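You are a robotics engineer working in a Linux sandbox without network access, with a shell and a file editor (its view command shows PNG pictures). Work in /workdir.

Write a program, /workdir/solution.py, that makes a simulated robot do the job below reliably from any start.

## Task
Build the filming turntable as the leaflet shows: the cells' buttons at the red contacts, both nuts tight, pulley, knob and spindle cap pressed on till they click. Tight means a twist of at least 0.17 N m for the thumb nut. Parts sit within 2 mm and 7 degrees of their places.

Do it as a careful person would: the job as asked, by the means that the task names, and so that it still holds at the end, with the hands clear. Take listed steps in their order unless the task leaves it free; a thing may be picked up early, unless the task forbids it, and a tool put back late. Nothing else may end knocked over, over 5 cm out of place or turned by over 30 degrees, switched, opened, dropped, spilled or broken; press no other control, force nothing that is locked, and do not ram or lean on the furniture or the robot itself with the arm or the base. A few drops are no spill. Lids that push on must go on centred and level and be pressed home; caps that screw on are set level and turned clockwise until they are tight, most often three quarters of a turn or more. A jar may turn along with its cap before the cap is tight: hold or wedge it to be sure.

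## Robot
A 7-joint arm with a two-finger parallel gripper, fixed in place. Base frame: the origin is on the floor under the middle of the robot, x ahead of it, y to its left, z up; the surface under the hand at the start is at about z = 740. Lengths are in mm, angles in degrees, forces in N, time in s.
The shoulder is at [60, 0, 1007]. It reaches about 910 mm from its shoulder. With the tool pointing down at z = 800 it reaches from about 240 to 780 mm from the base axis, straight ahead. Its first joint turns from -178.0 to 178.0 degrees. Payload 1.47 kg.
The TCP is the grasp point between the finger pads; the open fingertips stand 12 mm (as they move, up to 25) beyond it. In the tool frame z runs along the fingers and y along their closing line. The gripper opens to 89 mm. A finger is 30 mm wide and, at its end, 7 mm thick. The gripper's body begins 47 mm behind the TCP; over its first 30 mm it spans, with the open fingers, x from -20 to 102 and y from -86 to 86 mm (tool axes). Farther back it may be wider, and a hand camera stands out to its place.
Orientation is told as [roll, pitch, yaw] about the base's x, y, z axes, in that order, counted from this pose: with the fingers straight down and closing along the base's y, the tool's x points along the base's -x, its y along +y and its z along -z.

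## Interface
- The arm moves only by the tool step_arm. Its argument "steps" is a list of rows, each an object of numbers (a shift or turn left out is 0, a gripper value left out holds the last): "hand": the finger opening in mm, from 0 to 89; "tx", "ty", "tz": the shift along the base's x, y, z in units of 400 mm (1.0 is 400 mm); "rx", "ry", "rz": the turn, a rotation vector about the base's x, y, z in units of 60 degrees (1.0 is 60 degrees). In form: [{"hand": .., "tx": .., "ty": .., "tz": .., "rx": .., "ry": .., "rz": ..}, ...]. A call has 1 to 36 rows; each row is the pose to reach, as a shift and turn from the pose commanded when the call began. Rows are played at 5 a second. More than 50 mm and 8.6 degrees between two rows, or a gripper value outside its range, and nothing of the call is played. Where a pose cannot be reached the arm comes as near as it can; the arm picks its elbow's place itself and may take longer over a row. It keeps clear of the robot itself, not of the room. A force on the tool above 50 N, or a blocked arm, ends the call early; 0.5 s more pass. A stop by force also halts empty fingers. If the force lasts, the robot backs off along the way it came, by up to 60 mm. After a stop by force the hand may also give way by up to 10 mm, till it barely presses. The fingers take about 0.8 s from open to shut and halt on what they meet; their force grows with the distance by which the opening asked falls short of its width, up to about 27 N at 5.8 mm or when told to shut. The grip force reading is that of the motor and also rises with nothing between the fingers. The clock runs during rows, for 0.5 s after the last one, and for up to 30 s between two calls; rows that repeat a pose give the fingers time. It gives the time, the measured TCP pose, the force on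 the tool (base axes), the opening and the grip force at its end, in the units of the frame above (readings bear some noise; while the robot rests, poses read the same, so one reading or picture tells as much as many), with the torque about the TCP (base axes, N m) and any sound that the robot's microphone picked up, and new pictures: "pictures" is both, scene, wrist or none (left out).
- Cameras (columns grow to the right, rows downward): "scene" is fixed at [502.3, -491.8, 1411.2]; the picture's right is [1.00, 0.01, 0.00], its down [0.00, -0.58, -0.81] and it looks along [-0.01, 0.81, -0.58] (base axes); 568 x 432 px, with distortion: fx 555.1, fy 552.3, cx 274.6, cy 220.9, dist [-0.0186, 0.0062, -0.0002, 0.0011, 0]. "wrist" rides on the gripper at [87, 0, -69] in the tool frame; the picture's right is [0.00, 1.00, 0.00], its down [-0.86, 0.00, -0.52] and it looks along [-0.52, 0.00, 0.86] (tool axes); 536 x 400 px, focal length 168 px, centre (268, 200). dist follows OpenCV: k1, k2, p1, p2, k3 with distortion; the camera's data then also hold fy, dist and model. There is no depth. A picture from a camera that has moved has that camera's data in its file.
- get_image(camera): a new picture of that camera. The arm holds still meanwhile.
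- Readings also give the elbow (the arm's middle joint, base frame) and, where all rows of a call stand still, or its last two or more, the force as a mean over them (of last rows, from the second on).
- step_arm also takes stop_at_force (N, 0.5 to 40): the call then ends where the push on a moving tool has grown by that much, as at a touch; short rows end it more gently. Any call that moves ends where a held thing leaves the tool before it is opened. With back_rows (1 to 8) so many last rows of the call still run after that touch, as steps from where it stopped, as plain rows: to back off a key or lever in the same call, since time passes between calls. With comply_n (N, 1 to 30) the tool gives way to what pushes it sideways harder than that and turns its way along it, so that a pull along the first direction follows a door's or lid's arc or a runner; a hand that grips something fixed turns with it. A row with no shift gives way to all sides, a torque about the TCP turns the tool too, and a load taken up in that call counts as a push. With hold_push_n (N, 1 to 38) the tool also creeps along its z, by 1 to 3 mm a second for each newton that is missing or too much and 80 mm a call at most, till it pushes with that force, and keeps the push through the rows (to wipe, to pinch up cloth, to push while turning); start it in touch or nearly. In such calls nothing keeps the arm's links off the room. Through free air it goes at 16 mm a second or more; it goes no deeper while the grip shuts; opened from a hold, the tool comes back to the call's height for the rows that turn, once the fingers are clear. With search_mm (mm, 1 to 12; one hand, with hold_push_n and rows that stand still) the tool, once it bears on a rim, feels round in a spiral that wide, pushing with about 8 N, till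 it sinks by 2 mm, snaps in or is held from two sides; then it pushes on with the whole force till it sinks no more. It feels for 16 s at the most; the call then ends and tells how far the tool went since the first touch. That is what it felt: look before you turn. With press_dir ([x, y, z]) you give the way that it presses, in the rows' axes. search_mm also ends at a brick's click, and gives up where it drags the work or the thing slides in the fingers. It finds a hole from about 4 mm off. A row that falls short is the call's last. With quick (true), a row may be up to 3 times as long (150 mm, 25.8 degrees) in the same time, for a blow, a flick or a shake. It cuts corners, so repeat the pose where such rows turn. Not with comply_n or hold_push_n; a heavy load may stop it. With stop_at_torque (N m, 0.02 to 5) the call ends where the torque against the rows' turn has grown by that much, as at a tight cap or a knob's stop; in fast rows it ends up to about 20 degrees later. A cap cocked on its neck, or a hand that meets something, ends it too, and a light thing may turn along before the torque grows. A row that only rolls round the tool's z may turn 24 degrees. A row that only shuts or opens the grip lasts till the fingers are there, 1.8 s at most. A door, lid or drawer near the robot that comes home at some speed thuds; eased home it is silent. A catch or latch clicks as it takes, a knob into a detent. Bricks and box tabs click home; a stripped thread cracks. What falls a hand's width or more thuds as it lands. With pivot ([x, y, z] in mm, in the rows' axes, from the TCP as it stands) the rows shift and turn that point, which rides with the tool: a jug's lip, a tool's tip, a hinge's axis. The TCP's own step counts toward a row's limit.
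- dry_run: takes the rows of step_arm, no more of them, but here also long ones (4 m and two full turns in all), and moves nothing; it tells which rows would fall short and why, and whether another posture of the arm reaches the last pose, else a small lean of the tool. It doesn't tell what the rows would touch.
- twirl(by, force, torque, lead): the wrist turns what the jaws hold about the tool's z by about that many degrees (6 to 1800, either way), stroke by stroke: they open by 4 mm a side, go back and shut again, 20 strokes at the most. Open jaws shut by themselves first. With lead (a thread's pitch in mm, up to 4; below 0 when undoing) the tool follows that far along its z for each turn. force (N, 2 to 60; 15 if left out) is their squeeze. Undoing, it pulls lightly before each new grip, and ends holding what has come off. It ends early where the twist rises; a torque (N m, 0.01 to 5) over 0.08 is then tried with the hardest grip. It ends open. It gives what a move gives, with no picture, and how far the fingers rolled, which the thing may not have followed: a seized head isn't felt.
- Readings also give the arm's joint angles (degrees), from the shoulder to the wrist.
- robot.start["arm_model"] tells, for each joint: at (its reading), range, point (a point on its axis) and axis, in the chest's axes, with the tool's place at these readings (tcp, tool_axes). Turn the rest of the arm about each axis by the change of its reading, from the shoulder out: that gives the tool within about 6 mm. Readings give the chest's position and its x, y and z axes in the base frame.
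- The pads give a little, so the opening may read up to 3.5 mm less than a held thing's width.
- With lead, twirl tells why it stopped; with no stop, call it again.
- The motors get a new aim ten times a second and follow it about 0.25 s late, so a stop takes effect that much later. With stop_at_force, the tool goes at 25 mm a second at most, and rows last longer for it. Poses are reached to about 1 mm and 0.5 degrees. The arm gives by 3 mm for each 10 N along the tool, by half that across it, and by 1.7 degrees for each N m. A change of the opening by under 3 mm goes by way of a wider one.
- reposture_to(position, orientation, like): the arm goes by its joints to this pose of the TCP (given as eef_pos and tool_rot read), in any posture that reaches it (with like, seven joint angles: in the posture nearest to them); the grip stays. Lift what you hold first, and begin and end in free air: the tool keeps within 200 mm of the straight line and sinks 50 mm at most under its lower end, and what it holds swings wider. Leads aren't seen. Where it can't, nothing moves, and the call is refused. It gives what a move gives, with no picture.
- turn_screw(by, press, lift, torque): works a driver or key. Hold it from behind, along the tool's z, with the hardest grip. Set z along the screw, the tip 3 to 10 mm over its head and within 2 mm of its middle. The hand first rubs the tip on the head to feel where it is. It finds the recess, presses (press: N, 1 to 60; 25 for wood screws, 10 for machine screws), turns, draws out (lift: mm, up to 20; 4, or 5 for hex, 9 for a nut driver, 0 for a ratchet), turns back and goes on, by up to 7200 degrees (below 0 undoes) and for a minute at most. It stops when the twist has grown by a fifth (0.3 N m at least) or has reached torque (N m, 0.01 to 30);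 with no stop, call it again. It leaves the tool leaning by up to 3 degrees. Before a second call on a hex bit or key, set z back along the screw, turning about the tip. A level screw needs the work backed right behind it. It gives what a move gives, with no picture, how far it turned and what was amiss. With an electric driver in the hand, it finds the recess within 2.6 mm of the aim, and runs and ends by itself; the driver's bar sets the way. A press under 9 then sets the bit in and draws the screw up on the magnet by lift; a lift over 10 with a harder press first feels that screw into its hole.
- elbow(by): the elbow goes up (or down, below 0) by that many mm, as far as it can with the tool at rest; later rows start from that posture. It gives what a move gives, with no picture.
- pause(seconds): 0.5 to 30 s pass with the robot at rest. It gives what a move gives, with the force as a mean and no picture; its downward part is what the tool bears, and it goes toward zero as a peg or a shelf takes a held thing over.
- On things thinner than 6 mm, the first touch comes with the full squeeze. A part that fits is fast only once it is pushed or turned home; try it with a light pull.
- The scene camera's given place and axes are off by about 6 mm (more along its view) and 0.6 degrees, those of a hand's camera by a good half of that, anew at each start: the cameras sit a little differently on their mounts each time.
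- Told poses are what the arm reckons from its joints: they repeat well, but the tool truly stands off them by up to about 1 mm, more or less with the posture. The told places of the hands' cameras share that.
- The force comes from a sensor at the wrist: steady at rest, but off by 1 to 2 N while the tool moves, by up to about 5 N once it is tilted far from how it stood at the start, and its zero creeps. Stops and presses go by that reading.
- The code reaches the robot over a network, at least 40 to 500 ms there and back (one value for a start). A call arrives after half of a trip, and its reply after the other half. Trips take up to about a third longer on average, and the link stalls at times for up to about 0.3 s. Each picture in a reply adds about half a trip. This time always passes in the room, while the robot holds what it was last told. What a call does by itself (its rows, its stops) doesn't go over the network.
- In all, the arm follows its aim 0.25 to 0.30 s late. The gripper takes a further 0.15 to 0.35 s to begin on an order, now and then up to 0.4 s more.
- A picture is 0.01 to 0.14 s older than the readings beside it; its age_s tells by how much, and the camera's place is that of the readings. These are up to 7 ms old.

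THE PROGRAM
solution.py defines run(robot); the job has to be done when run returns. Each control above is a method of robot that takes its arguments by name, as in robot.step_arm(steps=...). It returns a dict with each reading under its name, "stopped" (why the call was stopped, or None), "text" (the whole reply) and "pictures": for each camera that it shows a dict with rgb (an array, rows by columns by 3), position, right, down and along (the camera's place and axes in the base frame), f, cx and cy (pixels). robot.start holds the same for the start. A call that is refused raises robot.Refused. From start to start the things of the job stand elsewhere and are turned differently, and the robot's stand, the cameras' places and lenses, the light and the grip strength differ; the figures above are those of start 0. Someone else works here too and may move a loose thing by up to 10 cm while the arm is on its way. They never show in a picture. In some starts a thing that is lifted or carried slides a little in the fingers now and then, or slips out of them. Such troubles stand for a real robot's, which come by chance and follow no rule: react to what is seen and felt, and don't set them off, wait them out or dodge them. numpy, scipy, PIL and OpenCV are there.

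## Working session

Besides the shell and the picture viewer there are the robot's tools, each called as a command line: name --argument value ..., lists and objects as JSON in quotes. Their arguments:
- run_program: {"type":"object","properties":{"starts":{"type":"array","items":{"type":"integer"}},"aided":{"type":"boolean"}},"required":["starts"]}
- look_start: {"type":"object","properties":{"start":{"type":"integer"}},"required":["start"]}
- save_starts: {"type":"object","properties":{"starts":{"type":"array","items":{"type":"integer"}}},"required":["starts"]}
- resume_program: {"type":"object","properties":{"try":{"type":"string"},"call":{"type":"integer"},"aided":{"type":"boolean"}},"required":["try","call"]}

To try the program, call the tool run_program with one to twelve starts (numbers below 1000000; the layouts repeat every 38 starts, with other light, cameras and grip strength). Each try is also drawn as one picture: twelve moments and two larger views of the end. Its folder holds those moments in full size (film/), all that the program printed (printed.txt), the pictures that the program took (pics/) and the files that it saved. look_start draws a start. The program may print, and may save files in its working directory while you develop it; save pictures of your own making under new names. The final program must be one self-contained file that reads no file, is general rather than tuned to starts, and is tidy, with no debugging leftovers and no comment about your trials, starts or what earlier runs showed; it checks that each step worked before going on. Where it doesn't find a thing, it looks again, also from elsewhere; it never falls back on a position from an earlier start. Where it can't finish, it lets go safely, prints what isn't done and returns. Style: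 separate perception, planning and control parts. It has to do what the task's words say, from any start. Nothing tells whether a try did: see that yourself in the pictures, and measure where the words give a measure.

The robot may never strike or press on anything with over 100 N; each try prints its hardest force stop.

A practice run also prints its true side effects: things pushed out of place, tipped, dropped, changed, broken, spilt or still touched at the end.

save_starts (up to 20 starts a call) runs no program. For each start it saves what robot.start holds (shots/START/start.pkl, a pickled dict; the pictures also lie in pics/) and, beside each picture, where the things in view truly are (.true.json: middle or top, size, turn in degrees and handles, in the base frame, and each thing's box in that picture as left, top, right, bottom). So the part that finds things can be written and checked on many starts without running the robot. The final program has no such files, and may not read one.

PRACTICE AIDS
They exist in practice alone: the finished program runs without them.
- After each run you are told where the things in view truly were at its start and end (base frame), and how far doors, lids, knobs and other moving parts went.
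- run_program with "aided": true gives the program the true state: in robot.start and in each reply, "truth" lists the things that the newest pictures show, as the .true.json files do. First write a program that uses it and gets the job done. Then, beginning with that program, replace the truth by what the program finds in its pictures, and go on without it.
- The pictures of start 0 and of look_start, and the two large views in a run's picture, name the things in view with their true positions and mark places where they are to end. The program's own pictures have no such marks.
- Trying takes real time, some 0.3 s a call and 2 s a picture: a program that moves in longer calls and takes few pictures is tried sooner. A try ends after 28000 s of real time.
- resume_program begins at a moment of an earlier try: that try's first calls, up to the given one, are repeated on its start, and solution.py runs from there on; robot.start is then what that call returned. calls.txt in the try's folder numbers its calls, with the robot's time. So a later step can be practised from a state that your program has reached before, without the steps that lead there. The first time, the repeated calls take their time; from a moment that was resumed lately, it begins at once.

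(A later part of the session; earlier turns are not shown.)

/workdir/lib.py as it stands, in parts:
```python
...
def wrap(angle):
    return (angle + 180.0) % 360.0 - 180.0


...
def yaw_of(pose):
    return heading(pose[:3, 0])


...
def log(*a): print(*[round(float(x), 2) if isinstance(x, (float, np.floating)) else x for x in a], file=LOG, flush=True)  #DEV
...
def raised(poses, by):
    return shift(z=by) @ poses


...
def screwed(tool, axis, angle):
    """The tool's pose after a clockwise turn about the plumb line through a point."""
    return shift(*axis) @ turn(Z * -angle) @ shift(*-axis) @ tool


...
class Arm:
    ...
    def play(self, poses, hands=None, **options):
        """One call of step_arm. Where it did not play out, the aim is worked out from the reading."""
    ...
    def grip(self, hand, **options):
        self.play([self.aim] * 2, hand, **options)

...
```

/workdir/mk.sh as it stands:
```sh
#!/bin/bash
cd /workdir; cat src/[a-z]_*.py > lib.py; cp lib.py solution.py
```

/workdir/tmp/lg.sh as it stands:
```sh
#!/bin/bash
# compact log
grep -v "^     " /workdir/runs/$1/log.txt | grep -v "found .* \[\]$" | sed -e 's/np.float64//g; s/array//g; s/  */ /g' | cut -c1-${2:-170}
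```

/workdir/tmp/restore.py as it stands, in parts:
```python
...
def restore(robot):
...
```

```bash
cd /workdir && grep -n "== thumb nut" runs/017_start22/log.txt; awk '/== thumb nut 227/{f=1} f{print}' runs/017_start22/log.txt | sed -e 's/  */ /g' | grep -v "found\|seen" | cut -c1-170 | head -85; echo; for s in 8 0 21 30; do echo "--- $s"; tmp/lg.sh 017_start$s | grep -A3 "strokes" | cut -c1-120; done
```

```text
139:== thumb nut 227.0
343:== thumb nut 641.6
== thumb nut 227.0
 230.2 P38 [391.1 202. 812. ] w 88.8 F [-0.2 -0.3 0.1] T [ 0.04 -0.04 0.01] 
 232.0 P39 [351.8 256.6 812.1] w 88.8 F [-0.8 -0.4 -0.4] T [ 0.06 -0.12 0.01] 
 plan 0.52 [472.82 36.31 766.83 0. 0. -6.31] [626.92 50.72 805.83 0. 0. 37. ] [ 0. 0. 26.63] 25
 234.9 P40 [441.4 279.8 794.3] w 46.8 F [-0.2 -0.3 -0.5] T [ 0.05 -0.04 0.01] 
 last look 0.93 0.86
 236.9 [441.2 281. 794.4] w 32.8 F [-0.2 -0.3 -0.6] T [ 0.05 -0.02 0.01] 
 240.1 [441.4 280.5 766.9] w 32.8 F [-0.3 0. -0.3] T [-0.01 -0.05 0.01] 
 241.7 P41 [441.3 280.5 766.8] w 24.8 F [-0.5 -0.3 -0.1] T [ 0.03 -0.07 0.02] 
 gripped [-0.25 0.24 -0.03] width 24.8 25
 243.4 [441.1 280.2 786.9] w 24.8 F [-0.4 -0.2 -0.8] T [ 0.03 -0.05 0.01] 
 246.9 P42 [456.8 485.6 828.1] w 24.8 F [ 0. -0.3 -0.9] T [0.05 0. 0.01] 
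 slide 0.0 0 0.73 still [0.73] best 0.0 0 0.73
 shows base [0.66 0.93] [0.82 0.57 0. ]
 base [ 0.12 -0.13 -0.11] -0.05 [0.68 0.73 0.58]
 249.1 [457.3 485.7 819.5] w 24.8 F [-0.2 -0.3 -0.9] T [ 0.04 -0.03 0.01] 
 251.2 [456.9 485.5 811.5] w 24.8 F [-0.7 -0.8 -0.4] T [ 0. -0.04 0.02] stopped in row 8: the force on the tool changed by as much as was aske
 depth [-0.18 0. 5.7 ] []
 strokes 0 165 20.0
 253.8 [457.2 484. 811.2] w 24.8 F [-1. -4.5 -0.1] T [ 0.05 -0.1 0.03] 
 stroke 0.0 0.0 165.3 0.03 [-1. -4.5 -0.1] 
 258.2 [456.9 486.4 810.7] w 24.4 F [-0.8 0. -0.4] T [ 0.03 -0.05 0.04] 
 260.6 [457.2 484.8 810.1] w 24.4 F [ 0.2 -1.9 -0.4] T [ 0.01 -0.04 0.01] 
 stroke 165.3 -0.3 165.3 0.01 [ 0.2 -1.9 -0.4] 
 264.6 [457. 485.8 810.1] w 24.8 F [-0.6 -0.5 -0.1] T [0.05 0.02 0.02] 
 267.1 [457.2 483.8 809.7] w 24.8 F [-0.2 -3.2 -0.5] T [ 0.02 -0.06 0.02] 
 stroke 330.9 -0.2 165.5 0.02 [-0.2 -3.2 -0.5] 
 271.1 [456.9 485.7 809.9] w 24.0 F [-0.2 -0.3 -0.4] T [0.03 0.03 0.04] 
 273.5 [457.1 484.5 808.8] w 24.0 F [-1.5 -3.6 0.5] T [-0.04 -0.04 0.03] 
 stroke 496.6 -0.2 165.5 0.03 [-1.5 -3.6 0.5] 
 277.5 [457. 486.5 809.2] w 24.8 F [ 0.3 0.3 -0.5] T [ 0.03 -0.02 0.01] 
 279.9 [457.5 483.5 808.3] w 24.8 F [-0.2 -3.3 -0.6] T [-0.01 -0.08 -0.01] 
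 stroke 662.3 -0.1 165.4 -0.01 [-0.2 -3.3 -0.6] 
 283.5 [456.9 485.6 808.3] w 24.0 F [ 0.2 0. -0.5] T [ 0.02 -0.06 0.02] 
 285.9 [457. 484.6 808.1] w 24.0 F [ 0.2 -2.2 -0.4] T [ 0.04 -0.04 0.01] 
 stroke 827.8 0.0 165.4 0.01 [ 0.2 -2.2 -0.4] 
 290.1 [456.9 485.6 808.5] w 24.8 F [-0.2 -0.1 -0.2] T [0.01 0.01 0.02] 
 292.6 [457.2 484. 807.8] w 24.8 F [-0.9 -4.1 0.4] T [-0.03 0. 0.01] 
 stroke 993.2 0.0 165.3 0.01 [-0.9 -4.1 0.4] 
 296.6 [456.8 486.5 807.7] w 24.0 F [-1.5 -0.5 -0.5] T [ 0.06 -0.02 0. ] 
 299.2 [457.1 483.8 807.1] w 24.0 F [-0.4 -4. -0.6] T [-0.03 -0.01 0.02] 
 stroke 1158.5 -0.2 165.5 0.02 [-0.4 -4. -0.6] 
 303.2 [456.9 485.4 807.7] w 24.8 F [-1. -0.6 -0.4] T [0.02 0.01 0.03] 
 305.6 [457. 484.2 806.6] w 24.8 F [-1.1 -3.1 -0.1] T [ 0.02 -0.03 0. ] 
 stroke 1324.2 -0.1 165.3 0.0 [-1.1 -3.1 -0.1] 
 309.2 [456.9 486.2 806.9] w 24.4 F [-0.6 0.5 -0.3] T [ 0.02 -0.03 0.04] 
 311.6 [457.1 484.4 806.3] w 24.0 F [-0.7 -3.7 0. ] T [ 0.02 -0.04 0.02] 
 stroke 1489.6 -0.2 165.5 0.02 [-0.7 -3.7 0. ] 
 315.7 [456.9 486.1 805.7] w 24.8 F [-0.2 -0.3 -0.7] T [ 0.05 -0.08 0.02] 
 318.9 [456.8 486. 805.6] w 24.0 F [-2.2 1. -0.7] T [ 0.1 0. -0.01] 
 stroke 1655.3 0.2 164.8 -0.01 [-2.2 1. -0.7] 
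 322.7 [456.9 485.7 805.9] w 24.8 F [-2.8 -1.3 0.1] T [0.05 0. 0.01] 
 325.1 [457.5 483.8 805.5] w 24.8 F [-3.8 -3.1 -0.6] T [ 0.01 -0.04 -0.02] 
 stroke 1819.9 -0.3 165.2 -0.02 [-3.8 -3.1 -0.6] 
 329.3 [457.1 485.3 806. ] w 24.0 F [-2.7 -0.9 -0.4] T [0.02 0.03 0.02] 
 331.7 [457.3 483.7 805.1] w 24.0 F [-2.7 -3.1 -0.5] T [ 0.03 -0.01 0.03] 
 stroke 1985.4 -0.1 165.4 0.03 [-2.7 -3.1 -0.5] 
 335.7 [457.1 485.7 805.2] w 24.8 F [-2.9 -1. -0.8] T [ 0.03 -0.01 0.01] 
 339.0 [457.3 484.2 805.1] w 24.4 F [-2.7 -2.1 -0.5] T [ 0.05 -0.03 0.01] 
 stroke 2150.9 -0.1 165.3 0.01 [-2.7 -2.1 -0.5] 
 343.0 [456.9 485.1 804.9] w 24.8 F [-2.5 -0.8 -0.7] T [ 0.04 -0.01 0.01] 
 347.1 [456.8 485.1 804.9] w 24.4 F [-1.8 -1.9 -0.5] T [ 0.01 -0.05 0. ] 
 stroke 2316.3 -0.2 165.0 0.0 [-1.8 -1.9 -0.5] 
 351.1 [456.9 485.6 804.7] w 24.8 F [-3. -0.8 -0.5] T [0.06 0. 0.04] 
 354.5 [456.9 485.1 805.1] w 24.8 F [-2.4 -2. -0.1] T [ 0.01 0.05 -0.02] 
 stroke 2481.5 0.0 164.9 -0.02 [-2.4 -2. -0.1] 
 358.3 [456.9 485.3 805.3] w 24.8 F [-2.8 -1.3 -0.1] T [0.05 0.01 0.02] 
 361.7 [456.9 485.2 805.1] w 24.8 F [-1.9 -0.4 -0.6] T [ 0.05 0.05 -0.05] 
 stroke 2646.4 -0.3 164.9 -0.05 [-1.9 -0.4 -0.6] 
 365.7 [456.9 485.5 805. ] w 24.8 F [-2.6 -0.4 -0.3] T [0.06 0. 0.04] 
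 368.2 [456.9 484.9 805. ] w 24.8 F [-2.7 -2.7 0.1] T [-0.01 0.04 -0.03] 
 stroke 2811.6 -0.2 165.2 -0.03 [-2.7 -2.7 0.1] 
 372.3 [457. 485.8 805.2] w 24.4 F [-2.7 -0.9 0. ] T [0.02 0.02 0.03] 
 375.5 [457. 485.6 804.8] w 24.8 F [-1.3 0.3 -0.4] T [ 0.11 -0.02 0.03] 
 stroke 2977.0 -0.4 165.2 0.03 [-1.3 0.3 -0.4] 
 379.3 [457. 485.8 805.4] w 24.4 F [-2.7 -0.7 0.6] T [0.02 0.03 0.02] 
 382.5 [456.9 485.1 805.2] w 24.8 F [-1.9 -2.6 0. ] T [ 0.03 -0.05 0.04] 
 stroke 3142.6 -0.2 165.1 0.04 [-1.9 -2.6 0. ] 
 386.7 [456.9 485.6 805. ] w 24.4 F [-2.6 -0.9 -0.2] T [0.04 0.05 0.03] 
!! trouble the thumb nut does not get tight
 388.3 [457.2 486.3 810.1] w 24.4 F [-4.1 -1.5 2. ] T [-0.01 0.06 0.03] stopped in row 5: the force on the tool changed by as much as was aske
 391.3 [455.5 487.3 808.9] w 30.0 F [ 0.1 -0.5 -0.5] T [0.08 0.01 0.01] 
 393.3 [457.4 485.8 840.3] w 30.0 F [-0.2 -0.4 -0.7] T [ 0.05 -0.04 0.01] 
 resync 4.86
 395.7 P43 [438.4 388.9 861.1] w 88.8 F [-0.5 -0.4 -0.8] T [ 0.07 -0.08 0. ] 

--- 8
 strokes 0 75 8.0
 stroke 0.0 0.0 75.3 -0.02 [0.4 3.2 2.5] 
 stroke 75.3 0.2 75.1 -0.04 [-0.8 1.9 0.3] 
 stroke 150.2 0.2 75.2 -0.03 [-1.4 1.9 0.2] 
--
 strokes 0 75 8.0
 stroke 0.0 0.0 74.8 0.01 [0.6 4.5 1.4] 
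 stroke 74.8 -0.3 75.0 0.0 [-0.8 3.6 0.5] 
 stroke 150.1 -0.4 74.9 0.0 [-1.5 3.6 0.5] 
--- 0
 strokes 0 75 20.0
 stroke 0.0 0.0 75.4 0.04 [-1.8 -2.2 2.1] 
 stroke 75.4 -0.1 75.3 0.03 [-1.3 -2.5 0.2] 
 stroke 150.8 0.2 75.1 0.03 [-1.2 -2.5 0.2] 
--
 strokes 0 165 20.0
 stroke 0.0 0.0 164.8 0.04 [-1. 0.5 -0.3] 
 stroke 164.8 -0.2 165.2 0.03 [ 0.3 0.4 -0.4] 
 stroke 330.2 -0.2 165.0 -0.02 [-0.2 0.6 0.3] 
--- 21
 strokes 0 75 20.0
 stroke 0.0 0.0 74.9 0.0 [-3. 0. -1.] 
 stroke 74.9 -0.2 75.2 -0.01 [-2.9 0.9 -0.3] 
 stroke 150.3 -0.3 74.9 0.02 [-3.5 0.4 0.5] 
--
 strokes 0 165 20.0
 stroke 0.0 0.0 164.9 0.0 [0.1 0.4 0.7] 
 stroke 164.9 0.1 165.6 0.0 [-0.2 -0.2 2.1] 
 stroke 330.4 0.3 165.3 0.01 [0. 0.8 2.9] 
--- 30
 strokes -15 75 8.0
 stroke 0.0 0.0 74.8 0.0 [0.1 1.4 2.9] 
 stroke 74.8 -15.1 75.0 0.02 [ 2.5 1.6 -0.1] 
 stroke 164.9 -15.2 75.1 0.0 [ 1.2 1.6 -0.1] 
--
 strokes -15 90 8.0
 stroke 0.0 0.0 90.0 0.0 [ 2. 4. -0.2] 
 stroke 90.0 -15.5 89.9 0.03 [-1.1 1.8 0.4] 
 stroke 195.4 -15.2 89.7 0.02 [-0.6 2.1 -0.2] 
```

```bash
cd /workdir && ls runs/017_start22 && sed -n 75,125p runs/017_start22/calls.txt | cut -c1-220; echo; for s in 30 21; do echo "--- $s"; tmp/lg.sh 017_start$s | grep "stroke \|trouble\|==\|depth" | cut -c1-100 | awk '{printf "%s | ", $0; if (NR%3==0) print ""}' | sed 's/ stroke //g' | cut -c1-220; done
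```

```text
calls.txt
film
film.png
log.txt
pics
printed.txt
solution.py
state00.pkl
state01.pkl
state02.pkl
state03.pkl
state04.pkl
75 241.7 s step_arm
76 243.4 s step_arm
77 246.9 s step_arm
78 249.1 s step_arm
79 251.2 s step_arm
80 253.8 s step_arm
81 258.2 s step_arm
82 260.6 s step_arm
83 264.6 s step_arm
84 267.1 s step_arm
85 271.1 s step_arm
86 273.5 s step_arm
87 277.5 s step_arm
88 279.9 s step_arm
89 283.5 s step_arm
90 285.9 s step_arm
91 290.1 s step_arm
92 292.6 s step_arm
93 296.6 s step_arm
94 299.2 s step_arm
95 303.2 s step_arm
96 305.6 s step_arm
97 309.2 s step_arm
98 311.6 s step_arm
99 315.7 s step_arm
100 318.9 s step_arm
101 322.7 s step_arm
102 325.1 s step_arm
103 329.3 s step_arm
104 331.7 s step_arm
105 335.7 s step_arm
106 339.0 s step_arm
107 343.0 s step_arm
108 347.1 s step_arm
109 351.1 s step_arm
110 354.5 s step_arm
111 358.3 s step_arm
112 361.7 s step_arm
113 365.7 s step_arm
114 368.2 s step_arm
115 372.3 s step_arm
116 375.5 s step_arm
117 379.3 s step_arm
118 382.5 s step_arm
119 386.7 s step_arm
120 388.3 s step_arm
121 391.3 s step_arm
122 393.3 s step_arm
123 395.7 s step_arm
124 397.7 s step_arm
125 399.9 s step_arm

--- 30
== cell 68.5 |  depth [-0.35 0.55 5.83] [] |  depth [-0.55 0.78 0.23] ['snap'] | 
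 depth [-0.54 0.92 0.33] ['snap'] | == cell 142.6 |  depth [0.18 0.78 6.47] [] | 
 depth [0.04 0.78 0.47] ['snap'] |  depth [0.12 0.85 0.47] ['snap'] | == cover 185.1 | 
 depth [-0.06 0.66 0.21] [] | == thumb nut 252.1 |  depth [-0.58 -0.17 6.19] [] | 
0.0 0.0 74.8 0.0 [0.1 1.4 2.9]  | 74.8 -15.1 75.0 0.02 [ 2.5 1.6 -0.1]  | 164.9 -15.2 75.1 0.0 [ 1.2 1.6 -0.1]  | 
255.2 -15.0 75.0 0.01 [ 0.1 2. -0.1]  | 345.2 -15.2 75.0 -0.03 [-1.8 1.2 0.4]  | 435.4 -15.1 74.9 0.0 [1.2 2.5 0.1]  | 
525.4 -15.1 74.8 -0.02 [2.2 1.8 0.3]  | 615.3 -15.0 75.1 -0.01 [0.9 1.2 0.1]  | 705.4 -15.0 74.9 -0.03 [1.1 1.9 0.2]  | 
795.3 -15.1 75.1 0.0 [-1.2 0.8 0.4]  | 885.5 -15.1 75.1 -0.05 [1.8 1.9 1.8]  | 975.7 -15.2 75.1 -0.01 [-0.9 1.7 0.1]  | 
1066.0 -15.1 75.3 0.0 [ 2.2 2.2 -0.2]  | 1156.4 -15.0 74.9 0.0 [-0.6 1.6 -0.1]  | 1246.3 -15.2 74.9 -0.04 [ 2.1 1.8 -0.2]  | 
1336.4 -15.2 75.1 0.0 [1.4 1.5 0.1]  | 1426.7 -15.1 75.0 -0.03 [-0.2 1.9 0. ]  | 1516.8 -15.3 75.1 -0.03 [1.9 2. 0. ]  | 
1607.2 -15.1 75.0 0.01 [-0.3 1.4 0. ]  | 1697.3 -15.2 75.2 0.0 [0. 1.4 0. ]  | 1787.7 -15.1 75.0 0.0 [2.2 2.4 1.3]  | 
1877.8 -15.0 74.9 -0.03 [1.1 2. 0.4]  | 1967.7 -15.3 74.9 0.02 [-1.1 1.2 0.6]  | 2057.9 -14.9 74.8 -0.04 [-0.8 1.9 0.2]  | 
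2147.6 -15.0 7.1 0.01 [ 0.7 -0.4 0.2] stopped in row 5: the torque grew by the | 2169.7 7.1 51.6 -0.04 [-0.8 1.7 0.3] stopped in row 31: the torque grew by th | 2214.2 22.6 23.0 -0.03 [-0.1 0.5 0.5] stopped in row 2: the
== thumb nut 493.4 | !! trouble the thumb nut is no longer where it was |  depth [-0.44 -0.44 5.8 ] [] | 
0.0 0.0 90.0 0.0 [ 2. 4. -0.2]  | 90.0 -15.5 89.9 0.03 [-1.1 1.8 0.4]  | 195.4 -15.2 89.7 0.02 [-0.6 2.1 -0.2]  | 
300.3 -15.3 89.7 -0.02 [-0.6 1.9 -0.1]  | 405.3 -15.3 89.7 0.0 [-1.6 1.8 0. ]  | 510.3 -15.3 89.9 0.02 [-1. 2.6 0.3]  | 
615.5 -15.2 89.6 -0.01 [-1.4 1.5 0.1]  | 720.3 -15.3 89.7 0.01 [-0.6 1.9 0.3]  | 825.3 -15.4 89.9 0.01 [-1.3 1.8 0.1]  | 
930.6 -15.5 90.0 0.0 [0.6 1.5 0.2]  | 1036.1 -15.1 90.0 0.01 [-1.4 2.2 0.6]  | 1141.2 -15.3 89.7 0.0 [-1.3 2. 0.1]  | 
1246.2 -15.1 89.7 -0.01 [-1. 1.8 0.5]  | 1351.0 -15.1 89.6 0.0 [-0.4 1.8 0.1]  | 1455.7 -15.3 89.6 -0.03 [-1.3 2. 0.5]  | 
1560.6 -15.3 90.0 -0.01 [-0.5 2.5 0.5]  | 1665.9 -15.4 89.8 0.02 [-0.8 1.9 0.5]  | 1771.1 -15.3 89.9 -0.03 [-0.9 1.6 0.7]  | 
1876.3 -15.4 89.7 -0.01 [0.3 2.1 0.3]  | 1981.4 -15.3 89.8 -0.02 [-1.7 1.5 0.7]  | 2086.5 -15.3 89.7 -0.01 [-0.9 2.9 0.6]  | 
2191.5 -15.4 89.6 -0.04 [-1.3 1.8 0.5]  | 2296.5 -15.2 89.5 -0.01 [0.1 3.1 0.3]  | 2401.2 -15.3 89.7 -0.01 [-0.3 2.6 0.6]  | 
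2506.2 -15.2 90.0 0.0 [0.6 2.8 0.4]  | 2611.4 -15.0 89.9 -0.04 [-1.1 2.3 0.4]  | 2716.3 -15.1 89.7 0.0 [0.5 3.1 0.1]  | 
2821.1 -15.2 89.8 -0.01 [-1.7 1.8 0.6]  | 2926.1 -15.0 89.9 0.0 [-0.9 2.6 0.3]  | 3031.0 -15.2 89.8 0.04 [-0.6 2.4 0.6]  | 
3136.0 -15.4 89.9 -0.04 [-0.8 1.8 0.3]  | 3241.3 -15.3 89.9 -0.04 [-1.2 1.8 -0.1]  | !! trouble the thumb nut does not get tight | 
!! trouble the thumb nut cannot be taken where it lies | !! trouble the thumb nut cannot be taken where it lies | !! trouble the thumb nut cannot be taken where it lies | 
!! trouble the thumb nut cannot be taken where it lies | 
--- 21
== cell 70.0 |  depth [-0.05 -0.62 13.9 ] [] |  depth [-0.05 -0.62 13.9 ] [] | 
 depth [3.22 0.04 3.3 ] [] |  depth [2.39 1.47 1.4 ] [] | !! trouble the cell does not go home | 
 depth [ 1.17 -0.19 6.1 ] [] |  depth [0.97 0.17 0.1 ] ['snap'] |  depth [0.97 0.17 0.1 ] ['snap'] | 
== cell 207.6 |  depth [ 0.83 -0.82 12.05] [] |  depth [ 0.83 -0.82 12.05] [] | 
 depth [3.27 1.4 4.65] [] |  depth [ 1.7 0.72 -1.45] ['snap'] |  depth [ 1.77 0.64 -1.45] ['snap'] | 
== cover 276.6 |  depth [ 0.73 -1.05 11.8 ] [] |  depth [ 3. -0.39 -0.1 ] [] | 
== thumb nut 347.0 | !! trouble the thumb nut is no longer where it was |  depth [ 0.28 -0.06 4.7 ] [] | 
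0.0 0.0 74.9 0.0 [-3. 0. -1.]  | 74.9 -0.2 75.2 -0.01 [-2.9 0.9 -0.3]  | 150.3 -0.3 74.9 0.02 [-3.5 0.4 0.5]  | 
225.5 0.1 75.0 0.03 [-3.4 1.7 -0.1]  | 300.4 0.1 75.0 0.03 [-2.8 1. -0.2]  | 375.3 -0.2 75.3 0.0 [-3.1 0.3 0.2]  | 
450.8 -0.3 75.1 0.02 [-2.9 0.4 0.2]  | 526.2 0.0 75.3 0.02 [-2.7 1.8 0.3]  | 601.5 0.1 75.2 0.01 [-3.2 0.1 0.1]  | 
676.6 0.1 75.4 0.01 [-3.1 1. 0.1]  | 751.9 -0.2 75.1 0.02 [-3.1 0.7 0.2]  | 827.2 -0.2 75.0 0.0 [-3. 1.1 0.3]  | 
902.4 -0.3 75.1 0.03 [-2.9 1.6 0.1]  | 977.8 -0.2 75.2 0.01 [-1.6 2.2 0.4]  | 1053.2 -0.1 75.3 0.03 [-3.3 0.7 0. ]  | 
1128.6 -0.2 75.2 0.02 [-2.6 0.9 0.2]  | 1204.0 0.1 75.0 -0.01 [-2.2 1.6 0. ]  | 1278.9 -0.3 75.4 0.03 [-3. 0.5 0.3]  | 
1354.6 0.1 75.1 0.03 [-3.3 0.2 0.3]  | 1429.6 -0.1 75.5 0.01 [-2.8 0.4 0.3]  | 1505.2 0.0 75.0 0.03 [-2.4 2. -0.2]  | 
1580.2 0.0 75.3 -0.01 [-2.9 0.7 0.3]  | 1655.5 0.1 75.0 -0.01 [-2.8 0.2 0.3]  | 1730.4 -0.1 75.0 0.01 [-3.2 0.8 0.6]  | 
1805.5 -0.1 75.4 0.02 [-2.6 1.2 0.4]  | 1881.0 -0.1 75.1 0.02 [-2.7 0.9 0.2]  | 1956.2 0.1 75.2 -0.02 [-2.8 0.6 0.4]  | 
2031.3 -0.1 75.1 0.03 [-2.9 0.9 0.4]  | 2106.5 0.0 75.1 -0.02 [-2.9 0.9 0.3]  | 2181.6 -0.1 75.1 0.02 [-2.7 1. 0.2]  | 
2256.8 -0.1 75.4 0.06 [-2.5 2.2 0.2]  | 2332.3 -0.1 74.9 0.04 [-2.4 1.4 0.3]  | 2407.3 -0.2 75.3 0.0 [-2.8 0.9 0.4]  | 
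2482.8 0.0 75.0 0.04 [-1.9 2.3 0.3]  | 2557.8 -0.3 75.1 -0.01 [-2.7 0.5 0.2]  | 2633.2 -0.1 75.1 0.01 [-2.5 1.9 0. ]  | 
2708.4 -0.2 75.2 0.01 [-1.9 0.6 0.5]  | 2783.8 0.0 75.2 -0.01 [-1.5 0.9 -0.2]  | 2859.0 -0.1 75.2 -0.04 [-2.3 1.7 0.1]  | 
2934.3 -0.3 75.1 -0.01 [-2.4 1.4 0.2]  | 3009.7 -0.2 75.1 -0.04 [-1.4 2.9 0.4]  | 3085.0 -0.2 74.9 -0.07 [-1.4 2. 0.4]  | 
3160.1 -0.2 53.5 -0.03 [-1.1 0.5 0.1] stopped in row 4: the torque grew by the | 3213.8 23.0 26.4 -0.04 [-1.5 0.4 1.6] stopped in row 3: the torque grew by the | 3217.2 22.9 74.8 0.07 [-2.6 1.6 1.9]  | 
3269.1 -0.1 75.0 0.0 [-3.5 1.3 0.4]  | !! trouble the thumb nut does not get tight | !! trouble the thumb nut has left the fingers | 
 depth [ 0.62 -0.64 13.2 ] [] |  depth [-1.77 0.25 11.3 ] [] |  depth [ 3.04 -3.58 11.8 ] [] | 
!! trouble the thumb nut does not go home |  depth [-0.69 -0.31 12.8 ] [] |  depth [ 1.8 0.28 10.6 ] [] | 
0.0 0.0 164.9 0.0 [0.1 0.4 0.7]  | 164.9 0.1 165.6 0.0 [-0.2 -0.2 2.1]  | 330.4 0.3 165.3 0.01 [0. 0.8 2.9]  | 
495.4 0.1 165.3 0.0 [-0.3 0.6 2.8]  | 660.6 0.1 165.3 0.01 [1.7 2. 0.1]  | 825.8 0.2 165.5 0.02 [ 1.3 1.6 -0.2]  | 
991.1 0.5 165.6 -0.02 [1.6 0.8 1.4]  | 1156.2 0.1 165.4 -0.02 [1.5 0.6 1.2]  | 1321.5 0.4 165.5 -0.03 [1.9 1.2 0.8]  | 
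1486.6 0.3 152.0 -0.02 [ 0.1 -0.3 -0.2] stopped in row 9: the torque grew by the | 1638.3 112.9 117.8 -0.05 [-0.4 -0.4 0.4] stopped in row 4: the torque grew by the | 1643.2 112.7 149.8 -0.03 [ 0.4 -0.3 -0.3] stopped in 
!! trouble the thumb nut lies beside its seat | !! trouble the thumb nut is not to be found | 
```

```bash
cd /workdir && cat exp.py && cat dev.py | head -80 && cat tmp/v4.py && cat tmp/ed.py
```

```text
"""usage: exp.py RUN STATE script  -> solution.py = lib + restore(robot) + script"""
import sys,base64,subprocess
subprocess.run('./mk.sh')
run,state,script=sys.argv[1:4]
blob=base64.b64encode(open(f'runs/{run}/state{int(state):02d}.pkl','rb').read()).decode()
lib=open('lib.py').read()
open('solution.py','w').write(lib+f'''

import base64
ST=pickle.loads(base64.b64decode("{blob}"))
'''+open('tmp/restore.py').read()+open(script).read())
from lib import *
import pickle,time,cv2
from tmp.ds import load,SETS
from tmp.crop import grid
np.set_printoptions(precision=2,suppress=True,linewidth=160)
def views_of(path):
    D=load(path); mount=np.eye(4); V=[]
    for d in D:
        v=View(d['pic'],d['pose'],d['width'],mount); v.rgb=d['pic']['rgb']; v.tag=d['tag']; V.append(v)
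    return V
def zoom(view,at,half,n=300,things=(),gain=1.0):
    eye=view.pose[:3,3]; at=np.array(at,float); z=at-eye; d=norm(z); z=z/d
    up=-view.pose[:3,1]; x=unit(np.cross(z,up)); y=np.cross(z,x)
    g=(np.arange(n)+.5)/n*2*half-half; u,v=np.meshgrid(g,g)
    m=view.project(at+u[...,None]*x+v[...,None]*y).astype(np.float32)
    im=cv2.remap(np.ascontiguousarray(view.rgb[:,:,::-1]),m,None,cv2.INTER_LANCZOS4)
    if gain!=1: im=cv2.convertScaleAbs(im,alpha=gain)
    for t in things:
        P=apply(t.pose,view.outline(t.kind,t.pose)[0]); q=P-eye; q=q*(d/(q@z))[:,None]
        for a,b in zip((q@x+half)/2/half*n-.5,(q@y+half)/2/half*n-.5): cv2.circle(im,(int(a*16),int(b*16)),12,(255,0,255),-1,cv2.LINE_AA,4)
    return im
def mvals(m): return np.concatenate([m[:3,3],turn_between(np.eye(4),m)])
NAMES={'small motor':MOTOR,'idler wheel':IDLER,'thrust bearing':BEARING,'drive wheel':DRIVE,'steel ball':BALL,'cell cover':COVER,'control board':BOARD,'turntable platter':PLATTER,'walnut riser':RISER,'drive pulley':PULLEY,'teal cell':CELL,'turntable base':BASE}
def calibrated(s):
    V=views_of(SETS[s]); m,b=pickle.load(open('tmp/cal.pkl','rb'))[s]; V[0].mount[:]=m
    return V,b
def close6():
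    V=views_of('runs/009_start6/data.pkl'); b=calibrate(upright(378,449,740,-46),V[:5]); return V,b
import glob,json
def pic_view(path,mount,width=89):
    from geo import cam_load
    c=cam_load(path); told=frame(np.column_stack([c[k] for k in('right','down','along')]),c['position'])
    s,co=0.5191,0.8547
    cam=frame(np.column_stack([(0,1,0),(-co,0,-s),(-s,0,co)]),(87,0,-69))
    v=View(c,told@inverse(cam),width,mount); v.rgb=c['rgb']; v.tag=path[-13:-10]; return v
def close24():
    m=nudge(np.eye(4),[0.3,2.7,4.0,0,0.17,-0.3]); return {int(p[-13:-10]):pic_view(p,m) for p in sorted(glob.glob('runs/005_start24/pics/*wrist.png'))}
KINDS={k.name:k for k in list(KIT)+[BASE,TRAY,LEAFLET]}
def inv(s): return [Thing(KINDS[n],p,sc) for n,p,sc in pickle.load(open(f'tmp/inv{s}.pkl','rb'))]
def state(run,k):
    st=pickle.load(open(f'runs/{run}/state{k:02d}.pkl','rb'))
    base=Thing(BASE,st['base']); fx=[Thing(KINDS[n],p,s) for n,p,s in st['fixtures']]; loose=[Thing(KINDS[n],p,s) for n,p,s in st['loose']]
    fitted=[Thing(SEATS[i].kind,st['base']@SEATS[i].pose) for i in st['filled']]
    return st,[base]+fx+fitted+loose,loose
def pics_between(run,t0,t1):
    out=[]
    for p in sorted(glob.glob(f'runs/{run}/pics/*_wrist.json')):
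        j=json.load(open(p)); out.append((int(p[-14:-11]),j.get('time')))
    return out
import sys; sys.path.insert(0,'.')
from dev import *
# usage: RUN "(x,y,z)" half [picnums]  (world frame) -> all pics that show it, nearest first
run=sys.argv[1]; st=pickle.load(open(sorted(glob.glob(f'runs/{run}/state*.pkl'))[-1],'rb'))
at=np.array(eval(sys.argv[2]),float); half=float(sys.argv[3]); ims=[]
nums=[int(a) for a in sys.argv[4:]] or [int(p[-13:-10]) for p in sorted(glob.glob(f'runs/{run}/pics/*_wrist.png'))]
V=[pic_view(f'runs/{run}/pics/{n:03d}_wrist.png',st['mount']) for n in nums]
if not sys.argv[4:]: V=sorted([v for v in V if v.shows(at[None])[0]],key=lambda v:norm(v.pose[:3,3]-at))[:12]
for v in V:
    im=zoom(v,at,half,280); cv2.putText(im,v.tag+' %d'%norm(v.pose[:3,3]-at),(5,18),0,.6,(0,255,255),2); ims.append(im)
cv2.imwrite('tmp/o.png',grid(ims,4))
def sub(path, old, new, count=1):
    s=open(path).read(); assert old in s, (path, old[:60]); open(path,'w').write(s.replace(old,new,count))
def between(path, start, end, new):
    s=open(path).read(); i=s.index(start); j=s.index(end,i) if end else len(s); open(path,'w').write(s[:i]+new+s[j:])
c='src/c_kit.py'; d='src/d_see.py'; e='src/e_reach.py'; f='src/f_plan.py'; g='src/g_arm.py'; h='src/h_job.py'
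```

```bash
cd /workdir && cat src/d_see.py
```

```text
# ======================================================================================================================
# Perception
# ======================================================================================================================

DAZZLING = 5.45                      # brass that is brighter than this loses its colour
FAINT = 0.012                        # an edge this steep (per pixel) counts half


@dataclass(eq=False)
class Thing:
    """One thing of a kind, where it was last seen."""
    kind: Kind
    pose: np.ndarray
    score: float = 0.0

    @property
    def position(self):
        return self.pose[:3, 3]

    def solids(self):
        return [solid.placed(self.pose) for solid in self.kind.solids]


def sample(image, pixels):
    """The image's values at these pixels, and nothing outside it."""
    flat = np.asarray(pixels, np.float32).reshape(-1, 2)
    padded = np.concatenate([flat, np.zeros((1024 - len(flat) % 1024, 2), np.float32)]).reshape(-1, 1024, 2)
    values = cv2.remap(image, padded, None, cv2.INTER_LINEAR).reshape((-1,) + image.shape[2:])
    return values[:len(flat)].reshape(pixels.shape[:-1] + image.shape[2:])


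def grain(tones):
    """Each pixel's edge direction as a doubled angle (cos, sin), with a length that nears 1 at any clear edge."""
    gx, gy = (cv2.Sobel(tones, cv2.CV_32F, *order, scale=1 / 8)[..., :3] for order in ((1, 0), (0, 1)))
    xx, yy, xy = (gx * gx).sum(-1), (gy * gy).sum(-1), (gx * gy).sum(-1)
    return np.stack([xx - yy, 2 * xy], -1) / (xx + yy + FAINT ** 2)[..., None]


def glints(brightness, chroma):
    """How much brighter each pixel's middle is than all round it, on grey or on wood, at the best of a few sizes."""
    soft, best = cv2.GaussianBlur(brightness, (0, 0), 0.7), 0.0
    for radius in (4, 5.5, 8, 11):
        reach = int(radius * 1.3) + 1
        off = np.hypot(*np.mgrid[-reach:reach + 1, -reach:reach + 1])
        middle, rim = np.uint8(off <= radius / 2), np.uint8(np.abs(off - 1.15 * radius) <= 0.6)
        best = np.maximum(best, cv2.dilate(soft, middle) - cv2.dilate(soft, rim))
    around, wood = cv2.GaussianBlur(chroma, (0, 0), 3), direction(WOOD[0])[:2]
    return best * np.exp(-(norm(around - np.maximum(around @ wood, 0)[..., None] * wood) / 0.15) ** 2)


def doubled(normals):
    return np.stack([normals[..., 0] ** 2 - normals[..., 1] ** 2, 2 * normals[..., 0] * normals[..., 1]], -1)


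def likeness(tones, colour):
    """From 0 to 1: how well tones (brightness, two chroma axes and glint) show a colour."""
    hue, tolerance, saturation = colour
    strength = np.clip(norm(tones[..., 1:3]) / saturation, 0, 1)
    if hue is None:
        return (1 - strength ** 2) * (np.clip(tones[..., 3] / 0.3, 0, 1) if colour is GLINT else 1)
    match = strength * np.exp(-(wrap(heading(tones[..., 1:3]) - hue) / (1.5 * tolerance)) ** 4).astype(np.float32)
    return np.maximum(match, np.clip((tones[..., 0] - DAZZLING) * 10, 0, 0.8)) if colour is BRASS else match


class View:
    """A picture of the hand camera. `mount` is the correction of the camera's told place that all views share."""

    def __init__(self, picture, tool, width, mount):
        self.told = frame(np.column_stack([picture[axis] for axis in ('right', 'down', 'along')]), picture['position'])
        self.tool, self.width, self.mount = tool, width, mount
        self.focal, self.centre = picture['f'], np.array([picture['cx'], picture['cy']])
        self.tones = self.balanced(np.asarray(picture['rgb'], np.float32))
        self.free = self.past_hand()
        self.grain = grain(self.tones) * self.free[..., None]

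    @property
    def pose(self):
        return self.told @ self.mount

    @staticmethod
    def balanced(rgb):
        """Log brightness and chroma, with the cast taken out that the grey hand and table show."""
        red, green, blue = np.log(cv2.GaussianBlur(rgb, (0, 0), 0.6) + 20).transpose(2, 0, 1)
        chroma = np.stack([red - (green + blue) / 2, (green - blue) * 0.866], -1)
        cast = np.median(chroma[-25:, 200:-200].reshape(-1, 2), 0)
        cast = np.median(chroma[norm(chroma - cast) < 0.08], 0)
        brightness = (red + green + blue) / 3
        return np.dstack([brightness, chroma - cast, glints(brightness, chroma - cast)]).astype(np.float32)

    def past_hand(self):
        """1 where the picture shows the room, 0 on the hand and along the border."""
        free = np.zeros(self.tones.shape[:2], np.uint8)
        free[2:-78, 2:-2] = 1
        for box in finger_boxes(self.width):
            corners = self.project(apply(self.tool, list(itertools.product(*box.T))))
            cv2.fillConvexPoly(free, cv2.convexHull(np.round(corners).astype(np.int32)), 0)
        return cv2.erode(free, np.ones((5, 5), np.uint8)).astype(np.float32)

    def project(self, points, pose=None):
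        local = apply(inverse(self.pose if pose is None else pose), points)
        return local[..., :2] * (self.focal / np.maximum(local[..., 2:], 5.0)) + self.centre

    def shows(self, points):
        return sample(self.free, self.project(points)) > 0.99

    def outline(self, kind, pose, others=()):
        """The kind's edges that this view shows at that pose: their points in its frame and normals in the picture."""
        eye = self.pose[:3, 3]
        points, tangents = kind.outline(apply(inverse(pose), eye))
        placed = apply(pose, points)
        run = self.project(apply(pose, points + tangents)) - self.project(placed)
        shown = self.shows(placed) & ~hidden(others, eye, placed) & (norm(run) > 0.3 * self.focal / norm(placed - eye))
        return points[shown], unit(run[shown]) @ [[0, 1], [-1, 0]]

    def match(self, kind, pose, window, others=()):
        """Finds the steepest edge within a window of pixels across each edge of the drawing."""
        points, normals = self.outline(kind, pose, others)
        pixels = self.project(apply(pose, points))
        offsets = np.arange(-window - 0.5, window + 0.51, 0.25)
        profile = sample(self.tones, pixels[:, None] + normals[:, None] * offsets[:, None])
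        steep = norm(profile[:, 4:, :3] - profile[:, :-4, :3])
        offsets = offsets[2:-2]
        peaks = (steep[:, 1:-1] >= steep[:, :-2]) & (steep[:, 1:-1] > steep[:, 2:])
        worth = peaks * np.sqrt(steep[:, 1:-1]) * np.exp(-0.7 * (offsets[1:-1] / window) ** 2)
        best, each = worth.argmax(1) + 1, np.arange(len(points))
        before, top, after = (steep[each, best + k] for k in (-1, 0, 1))
        offset = offsets[best] + 0.125 * (before - after) / np.minimum(before - 2 * top + after, -1e-6)
        found = peaks.any(1) & (top > 2 * FAINT)
        weight = np.sqrt(top / (top + 8 * FAINT))
        return points[found], (pixels + normals * offset[:, None])[found], (normals * weight[:, None])[found]


def nudge(pose, values):
    """Shifts a pose and turns it about its own origin; takes one set of six values or many."""
    values = np.asarray(values, float)
    poses = np.tile(pose, values.shape[:-1] + (1, 1))
    poses[..., :3, :3] = Rotation.from_rotvec(values[..., 3:], degrees=True).as_matrix() @ pose[:3, :3]
    poses[..., :3, 3] += values[..., :3]
    return poses


def rate(kind, poses, views, others=()):
    """How well the pictures bear out each of some neighbouring poses: (edges, paint), both 1 at best."""
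    edges, paint = np.zeros((2, len(poses))), np.zeros((len(kind.paint), 2, len(poses)))
    turned, placed = poses[:, :3, :3].transpose(0, 2, 1), poses[:, None, :3, 3]
    for view in views:
        points, normals = view.outline(kind, poses[0], others)
        step = 1 + len(points) // 200
        weight = 1e4 / norm(poses[0, :3, 3] - view.pose[:3, 3]) ** 2
        found = sample(view.grain, view.project(points[::step] @ turned + placed))
        edges[0] += weight * step * (found * doubled(normals[::step])).sum((1, 2))
        edges[1] += weight * len(points)
        for total, (colour, spots) in zip(paint, kind.paint):
            first = apply(poses[0], spots)
            spots = spots[view.shows(first) & ~hidden(others, view.pose[:3, 3], first)]
            total[0] += weight * likeness(sample(view.tones, view.project(spots @ turned + placed)), colour).sum(1)
            total[1] += weight * len(spots)
    return edges[0] / (edges[1] + 1), (paint[:, 0] / (paint[:, 1] + 0.1)).mean(0)


def merit(edges, paint):
    return edges * (0.3 + 0.7 * paint) + 0.3 * (paint - 1)


def assess(kind, pose, views, others=()):
    return Thing(kind, pose, merit(*rate(kind, pose[None], views, others))[0])


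def search(kind, pose, views, spread, others=(), rounds=5, count=300):
    """Closes in on the best pose within about that spread (three shifts and three turns) by sampling."""
    chance, spread = np.random.default_rng(0), np.array(spread, float)
    for _ in range(rounds):
        values = chance.uniform(-1, 1, (count, 6)) * spread
        values[0] = 0
        best = values[np.argsort(-merit(*rate(kind, nudge(pose, values), views, others)))[:6]]
        pose, spread = nudge(pose, best[0]), np.clip(2 * np.abs(best - best[0]).mean(0), 0.4 * spread, 0.8 * spread)
    return pose


def misfit(view, camera, pose, match):
    points, pixels, normals = match
    return ((view.project(apply(pose, points), camera) - pixels) * normals).sum(1)


def fit(kind, pose, views, spread, others=(), windows=(2.5, 1.5, 1.2)):
    """Lays the drawing's edges on the pictures' to a fraction of a pixel, moving it only where spread allows."""
    free = np.array(spread) > 0
    axes = np.diag(np.array(spread, float))[free]
    for window in windows:
        matches = [view.match(kind, pose, window, others) for view in views]

        def errors(x):
            trial = nudge(pose, x @ axes)
            return np.concatenate([misfit(view, view.pose, trial, match) for view, match in zip(views, matches)]
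                                  + [0.3 * x])

        pose = nudge(pose, least_squares(errors, np.zeros(len(axes)), loss='cauchy', f_scale=window / 4).x @ axes)
    return pose


def calibrate(start, views):
    """Finds the camera's true mount and the base's pose together, from views with the wrist turned several ways.

    The base's height has to be right in the pose to start from."""
    mount, pose = views[0].mount, start
    seen = [fit(BASE, search(BASE, pose, [view], (12, 12, 12, 0, 0, 3), rounds=8), [view], (3, 3, 3, 0, 0, 1))
            for view in views]
    trust = np.array([3.0, 3.0, 7.0, 0.5, 0.5, 0.5])
    axes = np.eye(6)[[0, 1, 5]]
    x = np.zeros(9)
    for window in (2.0, 2.0, 1.5, 1.2):
        matches = [view.match(BASE, at, window) for view, at in zip(views, seen)]

        def errors(x):
            trial, camera = nudge(start, x[6:] @ axes), nudge(np.eye(4), x[:6])
            return np.concatenate([misfit(view, view.told @ camera, trial, match)
                                   for view, match in zip(views, matches)] + [np.tile(0.3 * x[:6] / trust, 10)])

        x = least_squares(errors, least_squares(errors, x, loss='soft_l1').x, loss='cauchy', f_scale=window / 4).x
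        mount[:], pose = nudge(np.eye(4), x[:6]), nudge(start, x[6:] @ axes)
        seen = [pose] * len(views)
    return assess(BASE, pose, views)


class Chart:
    """The views, seen from straight above on level planes and averaged, for finding things anywhere on the table."""

    def __init__(self, views, table, middle, half, cell=1.5):
        self.views, self.table, self.cell = views, table, cell
        size = cv2.getOptimalDFTSize(int(2 * half / cell))
        steps = (np.arange(size) - size / 2) * cell
        self.grid = np.stack(np.meshgrid(steps + middle[0], steps + middle[1], 0), -1)[:, :, 0]
        self.layers = {}

    def layer(self, height):
        """The spectrum of the edge directions on a plane at this height over the table, and the mean tones there."""
        if height not in self.layers:
            points = self.grid + Z * (self.table + height)
            edges, tones, weights = 0, 0, 0.15
            for view in self.views:
                pixels = view.project(points).astype(np.float32)
                weight = sample(view.free, pixels) * (250 / norm(points - view.pose[:3, 3])).astype(np.float32) ** 3
                flat = sample(view.tones, pixels)
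                edges, tones = edges + grain(flat) * weight[..., None], tones + flat * weight[..., None]
                weights = weights + weight[..., None]
            self.layers[height] = cv2.dft(edges / weights), tones / weights
        return self.layers[height]

    def spectrum(self, points, values):
        template = np.zeros(self.grid.shape[:2] + (2,), np.float32)
        np.add.at(template, tuple(np.round(points[:, 1::-1] / self.cell).astype(int).T), values)
        return cv2.dft(template)

    def places(self, kind, count, extra_rests=()):
        """The likeliest poses of a kind, lying level."""
        points, tangents = kind.outline(Z * 1e5)
        levels = np.round(points[:, 2] / 2) * 2
        common = [level for level in np.unique(levels) if np.mean(levels == level) > 0.08 and level < 60]
        best = np.full(self.grid.shape[:2], -np.inf, np.float32)
        yaws, rests = np.zeros_like(best), np.zeros_like(best)
        for rest in kind.rests + extra_rests:
            colour, spots = kind.paint[0]
            paint = likeness(self.layer(rest + round(spots[0, 2] / 2) * 2)[1], colour)
            paint = cv2.GaussianBlur(paint, (0, 0), (0.5 + norm(spots[:, :2]).mean() / 1.5) / self.cell)
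            for yaw in np.arange(0, kind.symmetry or 1, np.degrees(2 * self.cell / kind.radius)):
                rim, normals = apply(turn(Z * yaw), points), apply(turn(Z * (yaw + 90)), tangents)
                total = sum(cv2.mulSpectrums(self.layer(rest + level)[0], self.spectrum(
                    rim[levels == level], doubled(normals[levels == level])), 0, conjB=True) for level in common)
                score = merit(cv2.idft(total, flags=cv2.DFT_SCALE)[..., 0] / np.isin(levels, common).sum(), paint)
                better = score > best
                best[better], yaws[better], rests[better] = score[better], yaw, rest
        peaks = np.argwhere(best == ndimage.maximum_filter(best, int(min(kind.radius, 25) * 1.5 / self.cell)))
        peaks = sorted(map(tuple, peaks), key=lambda at: -best[at])[:count]
        return [upright(*self.grid[at][:2], self.table + rests[at], yaws[at]) for at in peaks]


def solids_of(things, near=None, within=np.inf):
    return [solid for thing in things if near is None or apart(thing.pose, near) < within + thing.kind.radius
            for solid in thing.solids()]


def overlap(thing, others):
    """The share of a thing that lies inside other things."""
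    middle = Z * thing.kind.height / 2
    points = apply(thing.pose, np.concatenate([middle + share * (thing.kind.edges[::7, 0] - middle) for share in (0.3, 0.7)]))
    inside = np.zeros(len(points), bool)
    for solid in solids_of(others, thing.pose, thing.kind.radius):
        if len(solid.planes):
            inside |= (points @ solid.planes[:, :3].T < solid.planes[:, 3]).all(1)
    return inside.mean()


def nearest(views, pose, count=4):
    showing = [view for view in views if view.shows(apply(pose, dots(6, 8))).mean() > 0.5]
    return sorted(showing, key=lambda view: norm(view.pose[:3, 3] - pose[:3, 3]))[:count]


def floor_under(pose, things):
    """The height over the table of the base's plate or the tray's board, if one of them is under this pose."""
    for thing in things:
        if thing.kind in (BASE, TRAY):
            slab = thing.kind.solids[0].edges[:, 0]
            if (np.abs(apply(inverse(thing.pose), pose[:3, 3])[:2]) < slab.max(0)[:2]).all():
                return slab[:, 2].max()
    return 0.0


def locate(kind, guess, views, things, table, doubt=4.0):
    """The best pose of a kind near a guess: level on what is under it, or else higher up, or for the board aslant."""
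    others = solids_of(things, guess, kind.radius + 40)
    yaw = min(10.0, np.degrees(2 * doubt / kind.radius)) if kind.symmetry else 0.0
    count = int(np.clip(6 * doubt ** 2, 100, 600))
    floor = floor_under(guess, things)
    rest = min((floor, max(floor, kind.rests[0])), key=lambda height: abs(table + height - guess[2, 3]))
    pose = search(kind, upright(*guess[:2, 3], table + rest, yaw_of(guess)), views, (doubt, doubt, 0, 0, 0, yaw), others, 4, count)
    level = assess(kind, fit(kind, pose, views, (2, 2, 0, 0, 0, yaw / 2), others), views, others)
    lean = 6.0 * (kind is BOARD)
    poses = [search(kind, guess, views, (doubt, doubt, 4, 0, 0, yaw), others, 4, count)]
    if lean:
        starts = [moved(poses[0], Z * 4) @ turn(Z * angle) for angle in range(0, 360, 45)]
        poses += [search(kind, start, views, (8, 8, 8, 25, 25, 25), others, 7) for start in starts]
    pose = max(poses, key=lambda each: assess(kind, each, views, others).score)
    free = assess(kind, fit(kind, pose, views, (2, 2, 2, lean, lean, yaw / 2), others), views, others)
    if tilt_of(free.pose) < 3.5:
        free.pose = upright(*free.position, yaw_of(free.pose))
    aloft = tilt_of(free.pose) > 0.1 or free.position[2] > table + floor - 2 and abs(free.position[2] - table - rest) > 3.5
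    thing = free if aloft and free.score > level.score + 0.04 else level
    thing.score *= min(1.0, 0.3 + 0.35 * len(views))
    return thing


def discover(chart, kind, count, things, refuted=(), lenience=1.0, extra_rests=()):
    """Up to count things of a kind that the chart shows and that are neither known nor refuted."""
    leaflets = [inverse(thing.pose) for thing in things if thing.kind is LEAFLET]
    tried = []
    for pose in chart.places(kind, count + 25, extra_rests):
        views = nearest(chart.views, pose)
        printed = any(abs(x) < 215 and y > 0 for x, y, _ in (apply(leaflet, pose[:3, 3]) for leaflet in leaflets))
        false = any(thing.kind is kind and apart(thing.pose, pose) < 8 for thing in refuted)
        if views and not (printed or false) and len(tried) < count + 3 and overlap(Thing(kind, pose), things) < 0.5:
            tried.append(locate(kind, pose, views, things, chart.table))
    found = []
    for thing in sorted(tried, key=lambda each: -each.score):
        if len(found) < count and thing.score > kind.least * lenience and overlap(thing, things + found) < 0.25:
            found.append(thing)
    return found


def slide_between(kind, held, before, after):
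    """How a held thing has slid down and swung between two views, as a motion in the tool frame."""
    pose = fit(kind, before.tool @ held, [before], (1, 1, 1, 0, 0, 0))
    points, pixels, normals = before.match(kind, pose, 1.5)
    offsets = pixels - before.project(apply(pose, points))
    points, normals = apply(inverse(before.tool) @ pose, points), doubled(normals)
    pivot, down = shift(held[0, 3], 0, fingertip(after.width) - 4), -after.tool[2, :3]
    swings = range(-30, 31, 2) if kind in (CELL, COVER, BOARD) else [0]
    slides, swings = (each.ravel() for each in np.meshgrid(np.append(0, np.arange(0.75, 12, 0.25)), swings))
    motions = np.array([moved(pivot @ turn(Y * swing) @ inverse(pivot), down * slide) for slide, swing in zip(slides, swings)])
    found = sample(after.grain, np.array([after.project(apply(after.tool @ motion, points)) for motion in motions]) + offsets)
    scores = (found * normals).sum((1, 2)) / (norm(normals).sum() + 1e-6)
    best = np.argmax(scores - (0.08 + 0.008 * slides) * (slides != 0) - (0.1 + 0.003 * np.abs(swings)) * (swings != 0))
    log('  slide', slides[best], swings[best], round(scores[best], 2), 'still', scores[(slides == 0) & (swings == 0)], 'best', slides[scores.argmax()], swings[scores.argmax()], round(scores.max(), 2))  #DEV
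    return motions[best] if scores[best] > 0.3 else np.eye(4)


def discover_leaflet(chart, base):
    """The leaflet, which leans back somewhere behind the base, or None."""
    tried = []
    for pose in chart.places(LEAFLET, 60):
        outward = direction(azimuth(base.position))
        pose = pose if pose[:3, 1] @ outward > 0 else pose @ turn(Z * 180)
        x, y, _ = apply(inverse(pose), base.position)
        if abs(x) < 300 and -300 < y < -72 and pose[:3, 1] @ outward > 0.7 and len(tried) < 4:
            pose = search(LEAFLET, pose, chart.views, (50, 3, 0, 0, 0, 1), rounds=6)
            tried.append(assess(LEAFLET, fit(LEAFLET, pose, chart.views, (3, 3, 0, 0, 0, 1)), chart.views))
    return max(tried, key=lambda each: each.score, default=None)
```

```bash
cd /workdir && cat > tmp/x1.py <<'EOF'

def run(robot):
    b=restore(robot); arm=b.arm
    start=arm.pose; axis=start[:3,3].copy(); axis[:2]=(457.0,485.6)
    def yawnut():
        return [(t['name'],round(t['yaw'],1),np.round(t['centre'],2).tolist(), {k:v for k,v in t.items() if k not in('name','yaw','centre','box','size','tilt')}) for t in arm.truth if 'nut' in t['name']]
    def ang(near): return near+wrap(yaw_of(screwed(start,axis,near))-yaw_of(arm.pose))
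    arm.grip(0,pictures='wrist'); log('start',arm.reply['grip_force'],arm.width,yawnut(),[t['name'] for t in arm.truth]); log(arm.reply['text'])
    for k in range(9):
        a=0
        tq=[.1,.1,.1,.1,.17,.24,.24,.35,.5][k]
        poses=[raised(screwed(start,axis,x),-0.2) for x in np.arange(3,121,3.0)][:36] if k<4 else [raised(screwed(start,axis,x),-0.2) for x in np.arange(1.5,55,1.5)]
        arm.play(poses,stop_at_torque=tq,pictures='wrist')
        log('stroke',tq,round(ang(60),1),arm.reply['grip_force'],arm.torque,yawnut(),arm.stopped)
        arm.play([arm.aim]+[raised(screwed(start,axis,x),-0.2) for x in np.linspace(ang(60),0,8)]+[raised(start,-0.2)]*3,[30]*11+[0],quick=True,pictures='wrist')
        log('  regrip',arm.reply['grip_force'],arm.width,yawnut())
EOF
python exp.py 017_start22 3 tmp/x1.py; cat tmp/restore.py
```

```text
KINDS={k.name:k for k in list(KIT)+[BASE,TRAY,LEAFLET]}
def restore(robot):
    if 'wrist' not in (robot.start.get('pictures') or {}):
        robot.start=dict(robot.start); robot.start['pictures']=robot.get_image(camera='wrist')['pictures']
    b=Builder(robot); n=b.bench
    b.arm.mount[:]=ST['mount']; n.table=ST['table']; n.base=Thing(BASE,ST['base'])
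    n.fixtures=[Thing(KINDS[k],p,s) for k,p,s in ST['fixtures']]; n.loose=[Thing(KINDS[k],p,s) for k,p,s in ST['loose']]
    n.filled=[SEATS[k] for k in ST['filled']]
    n.ground=ST.get('ground',NO_LOAD)
    return b
```

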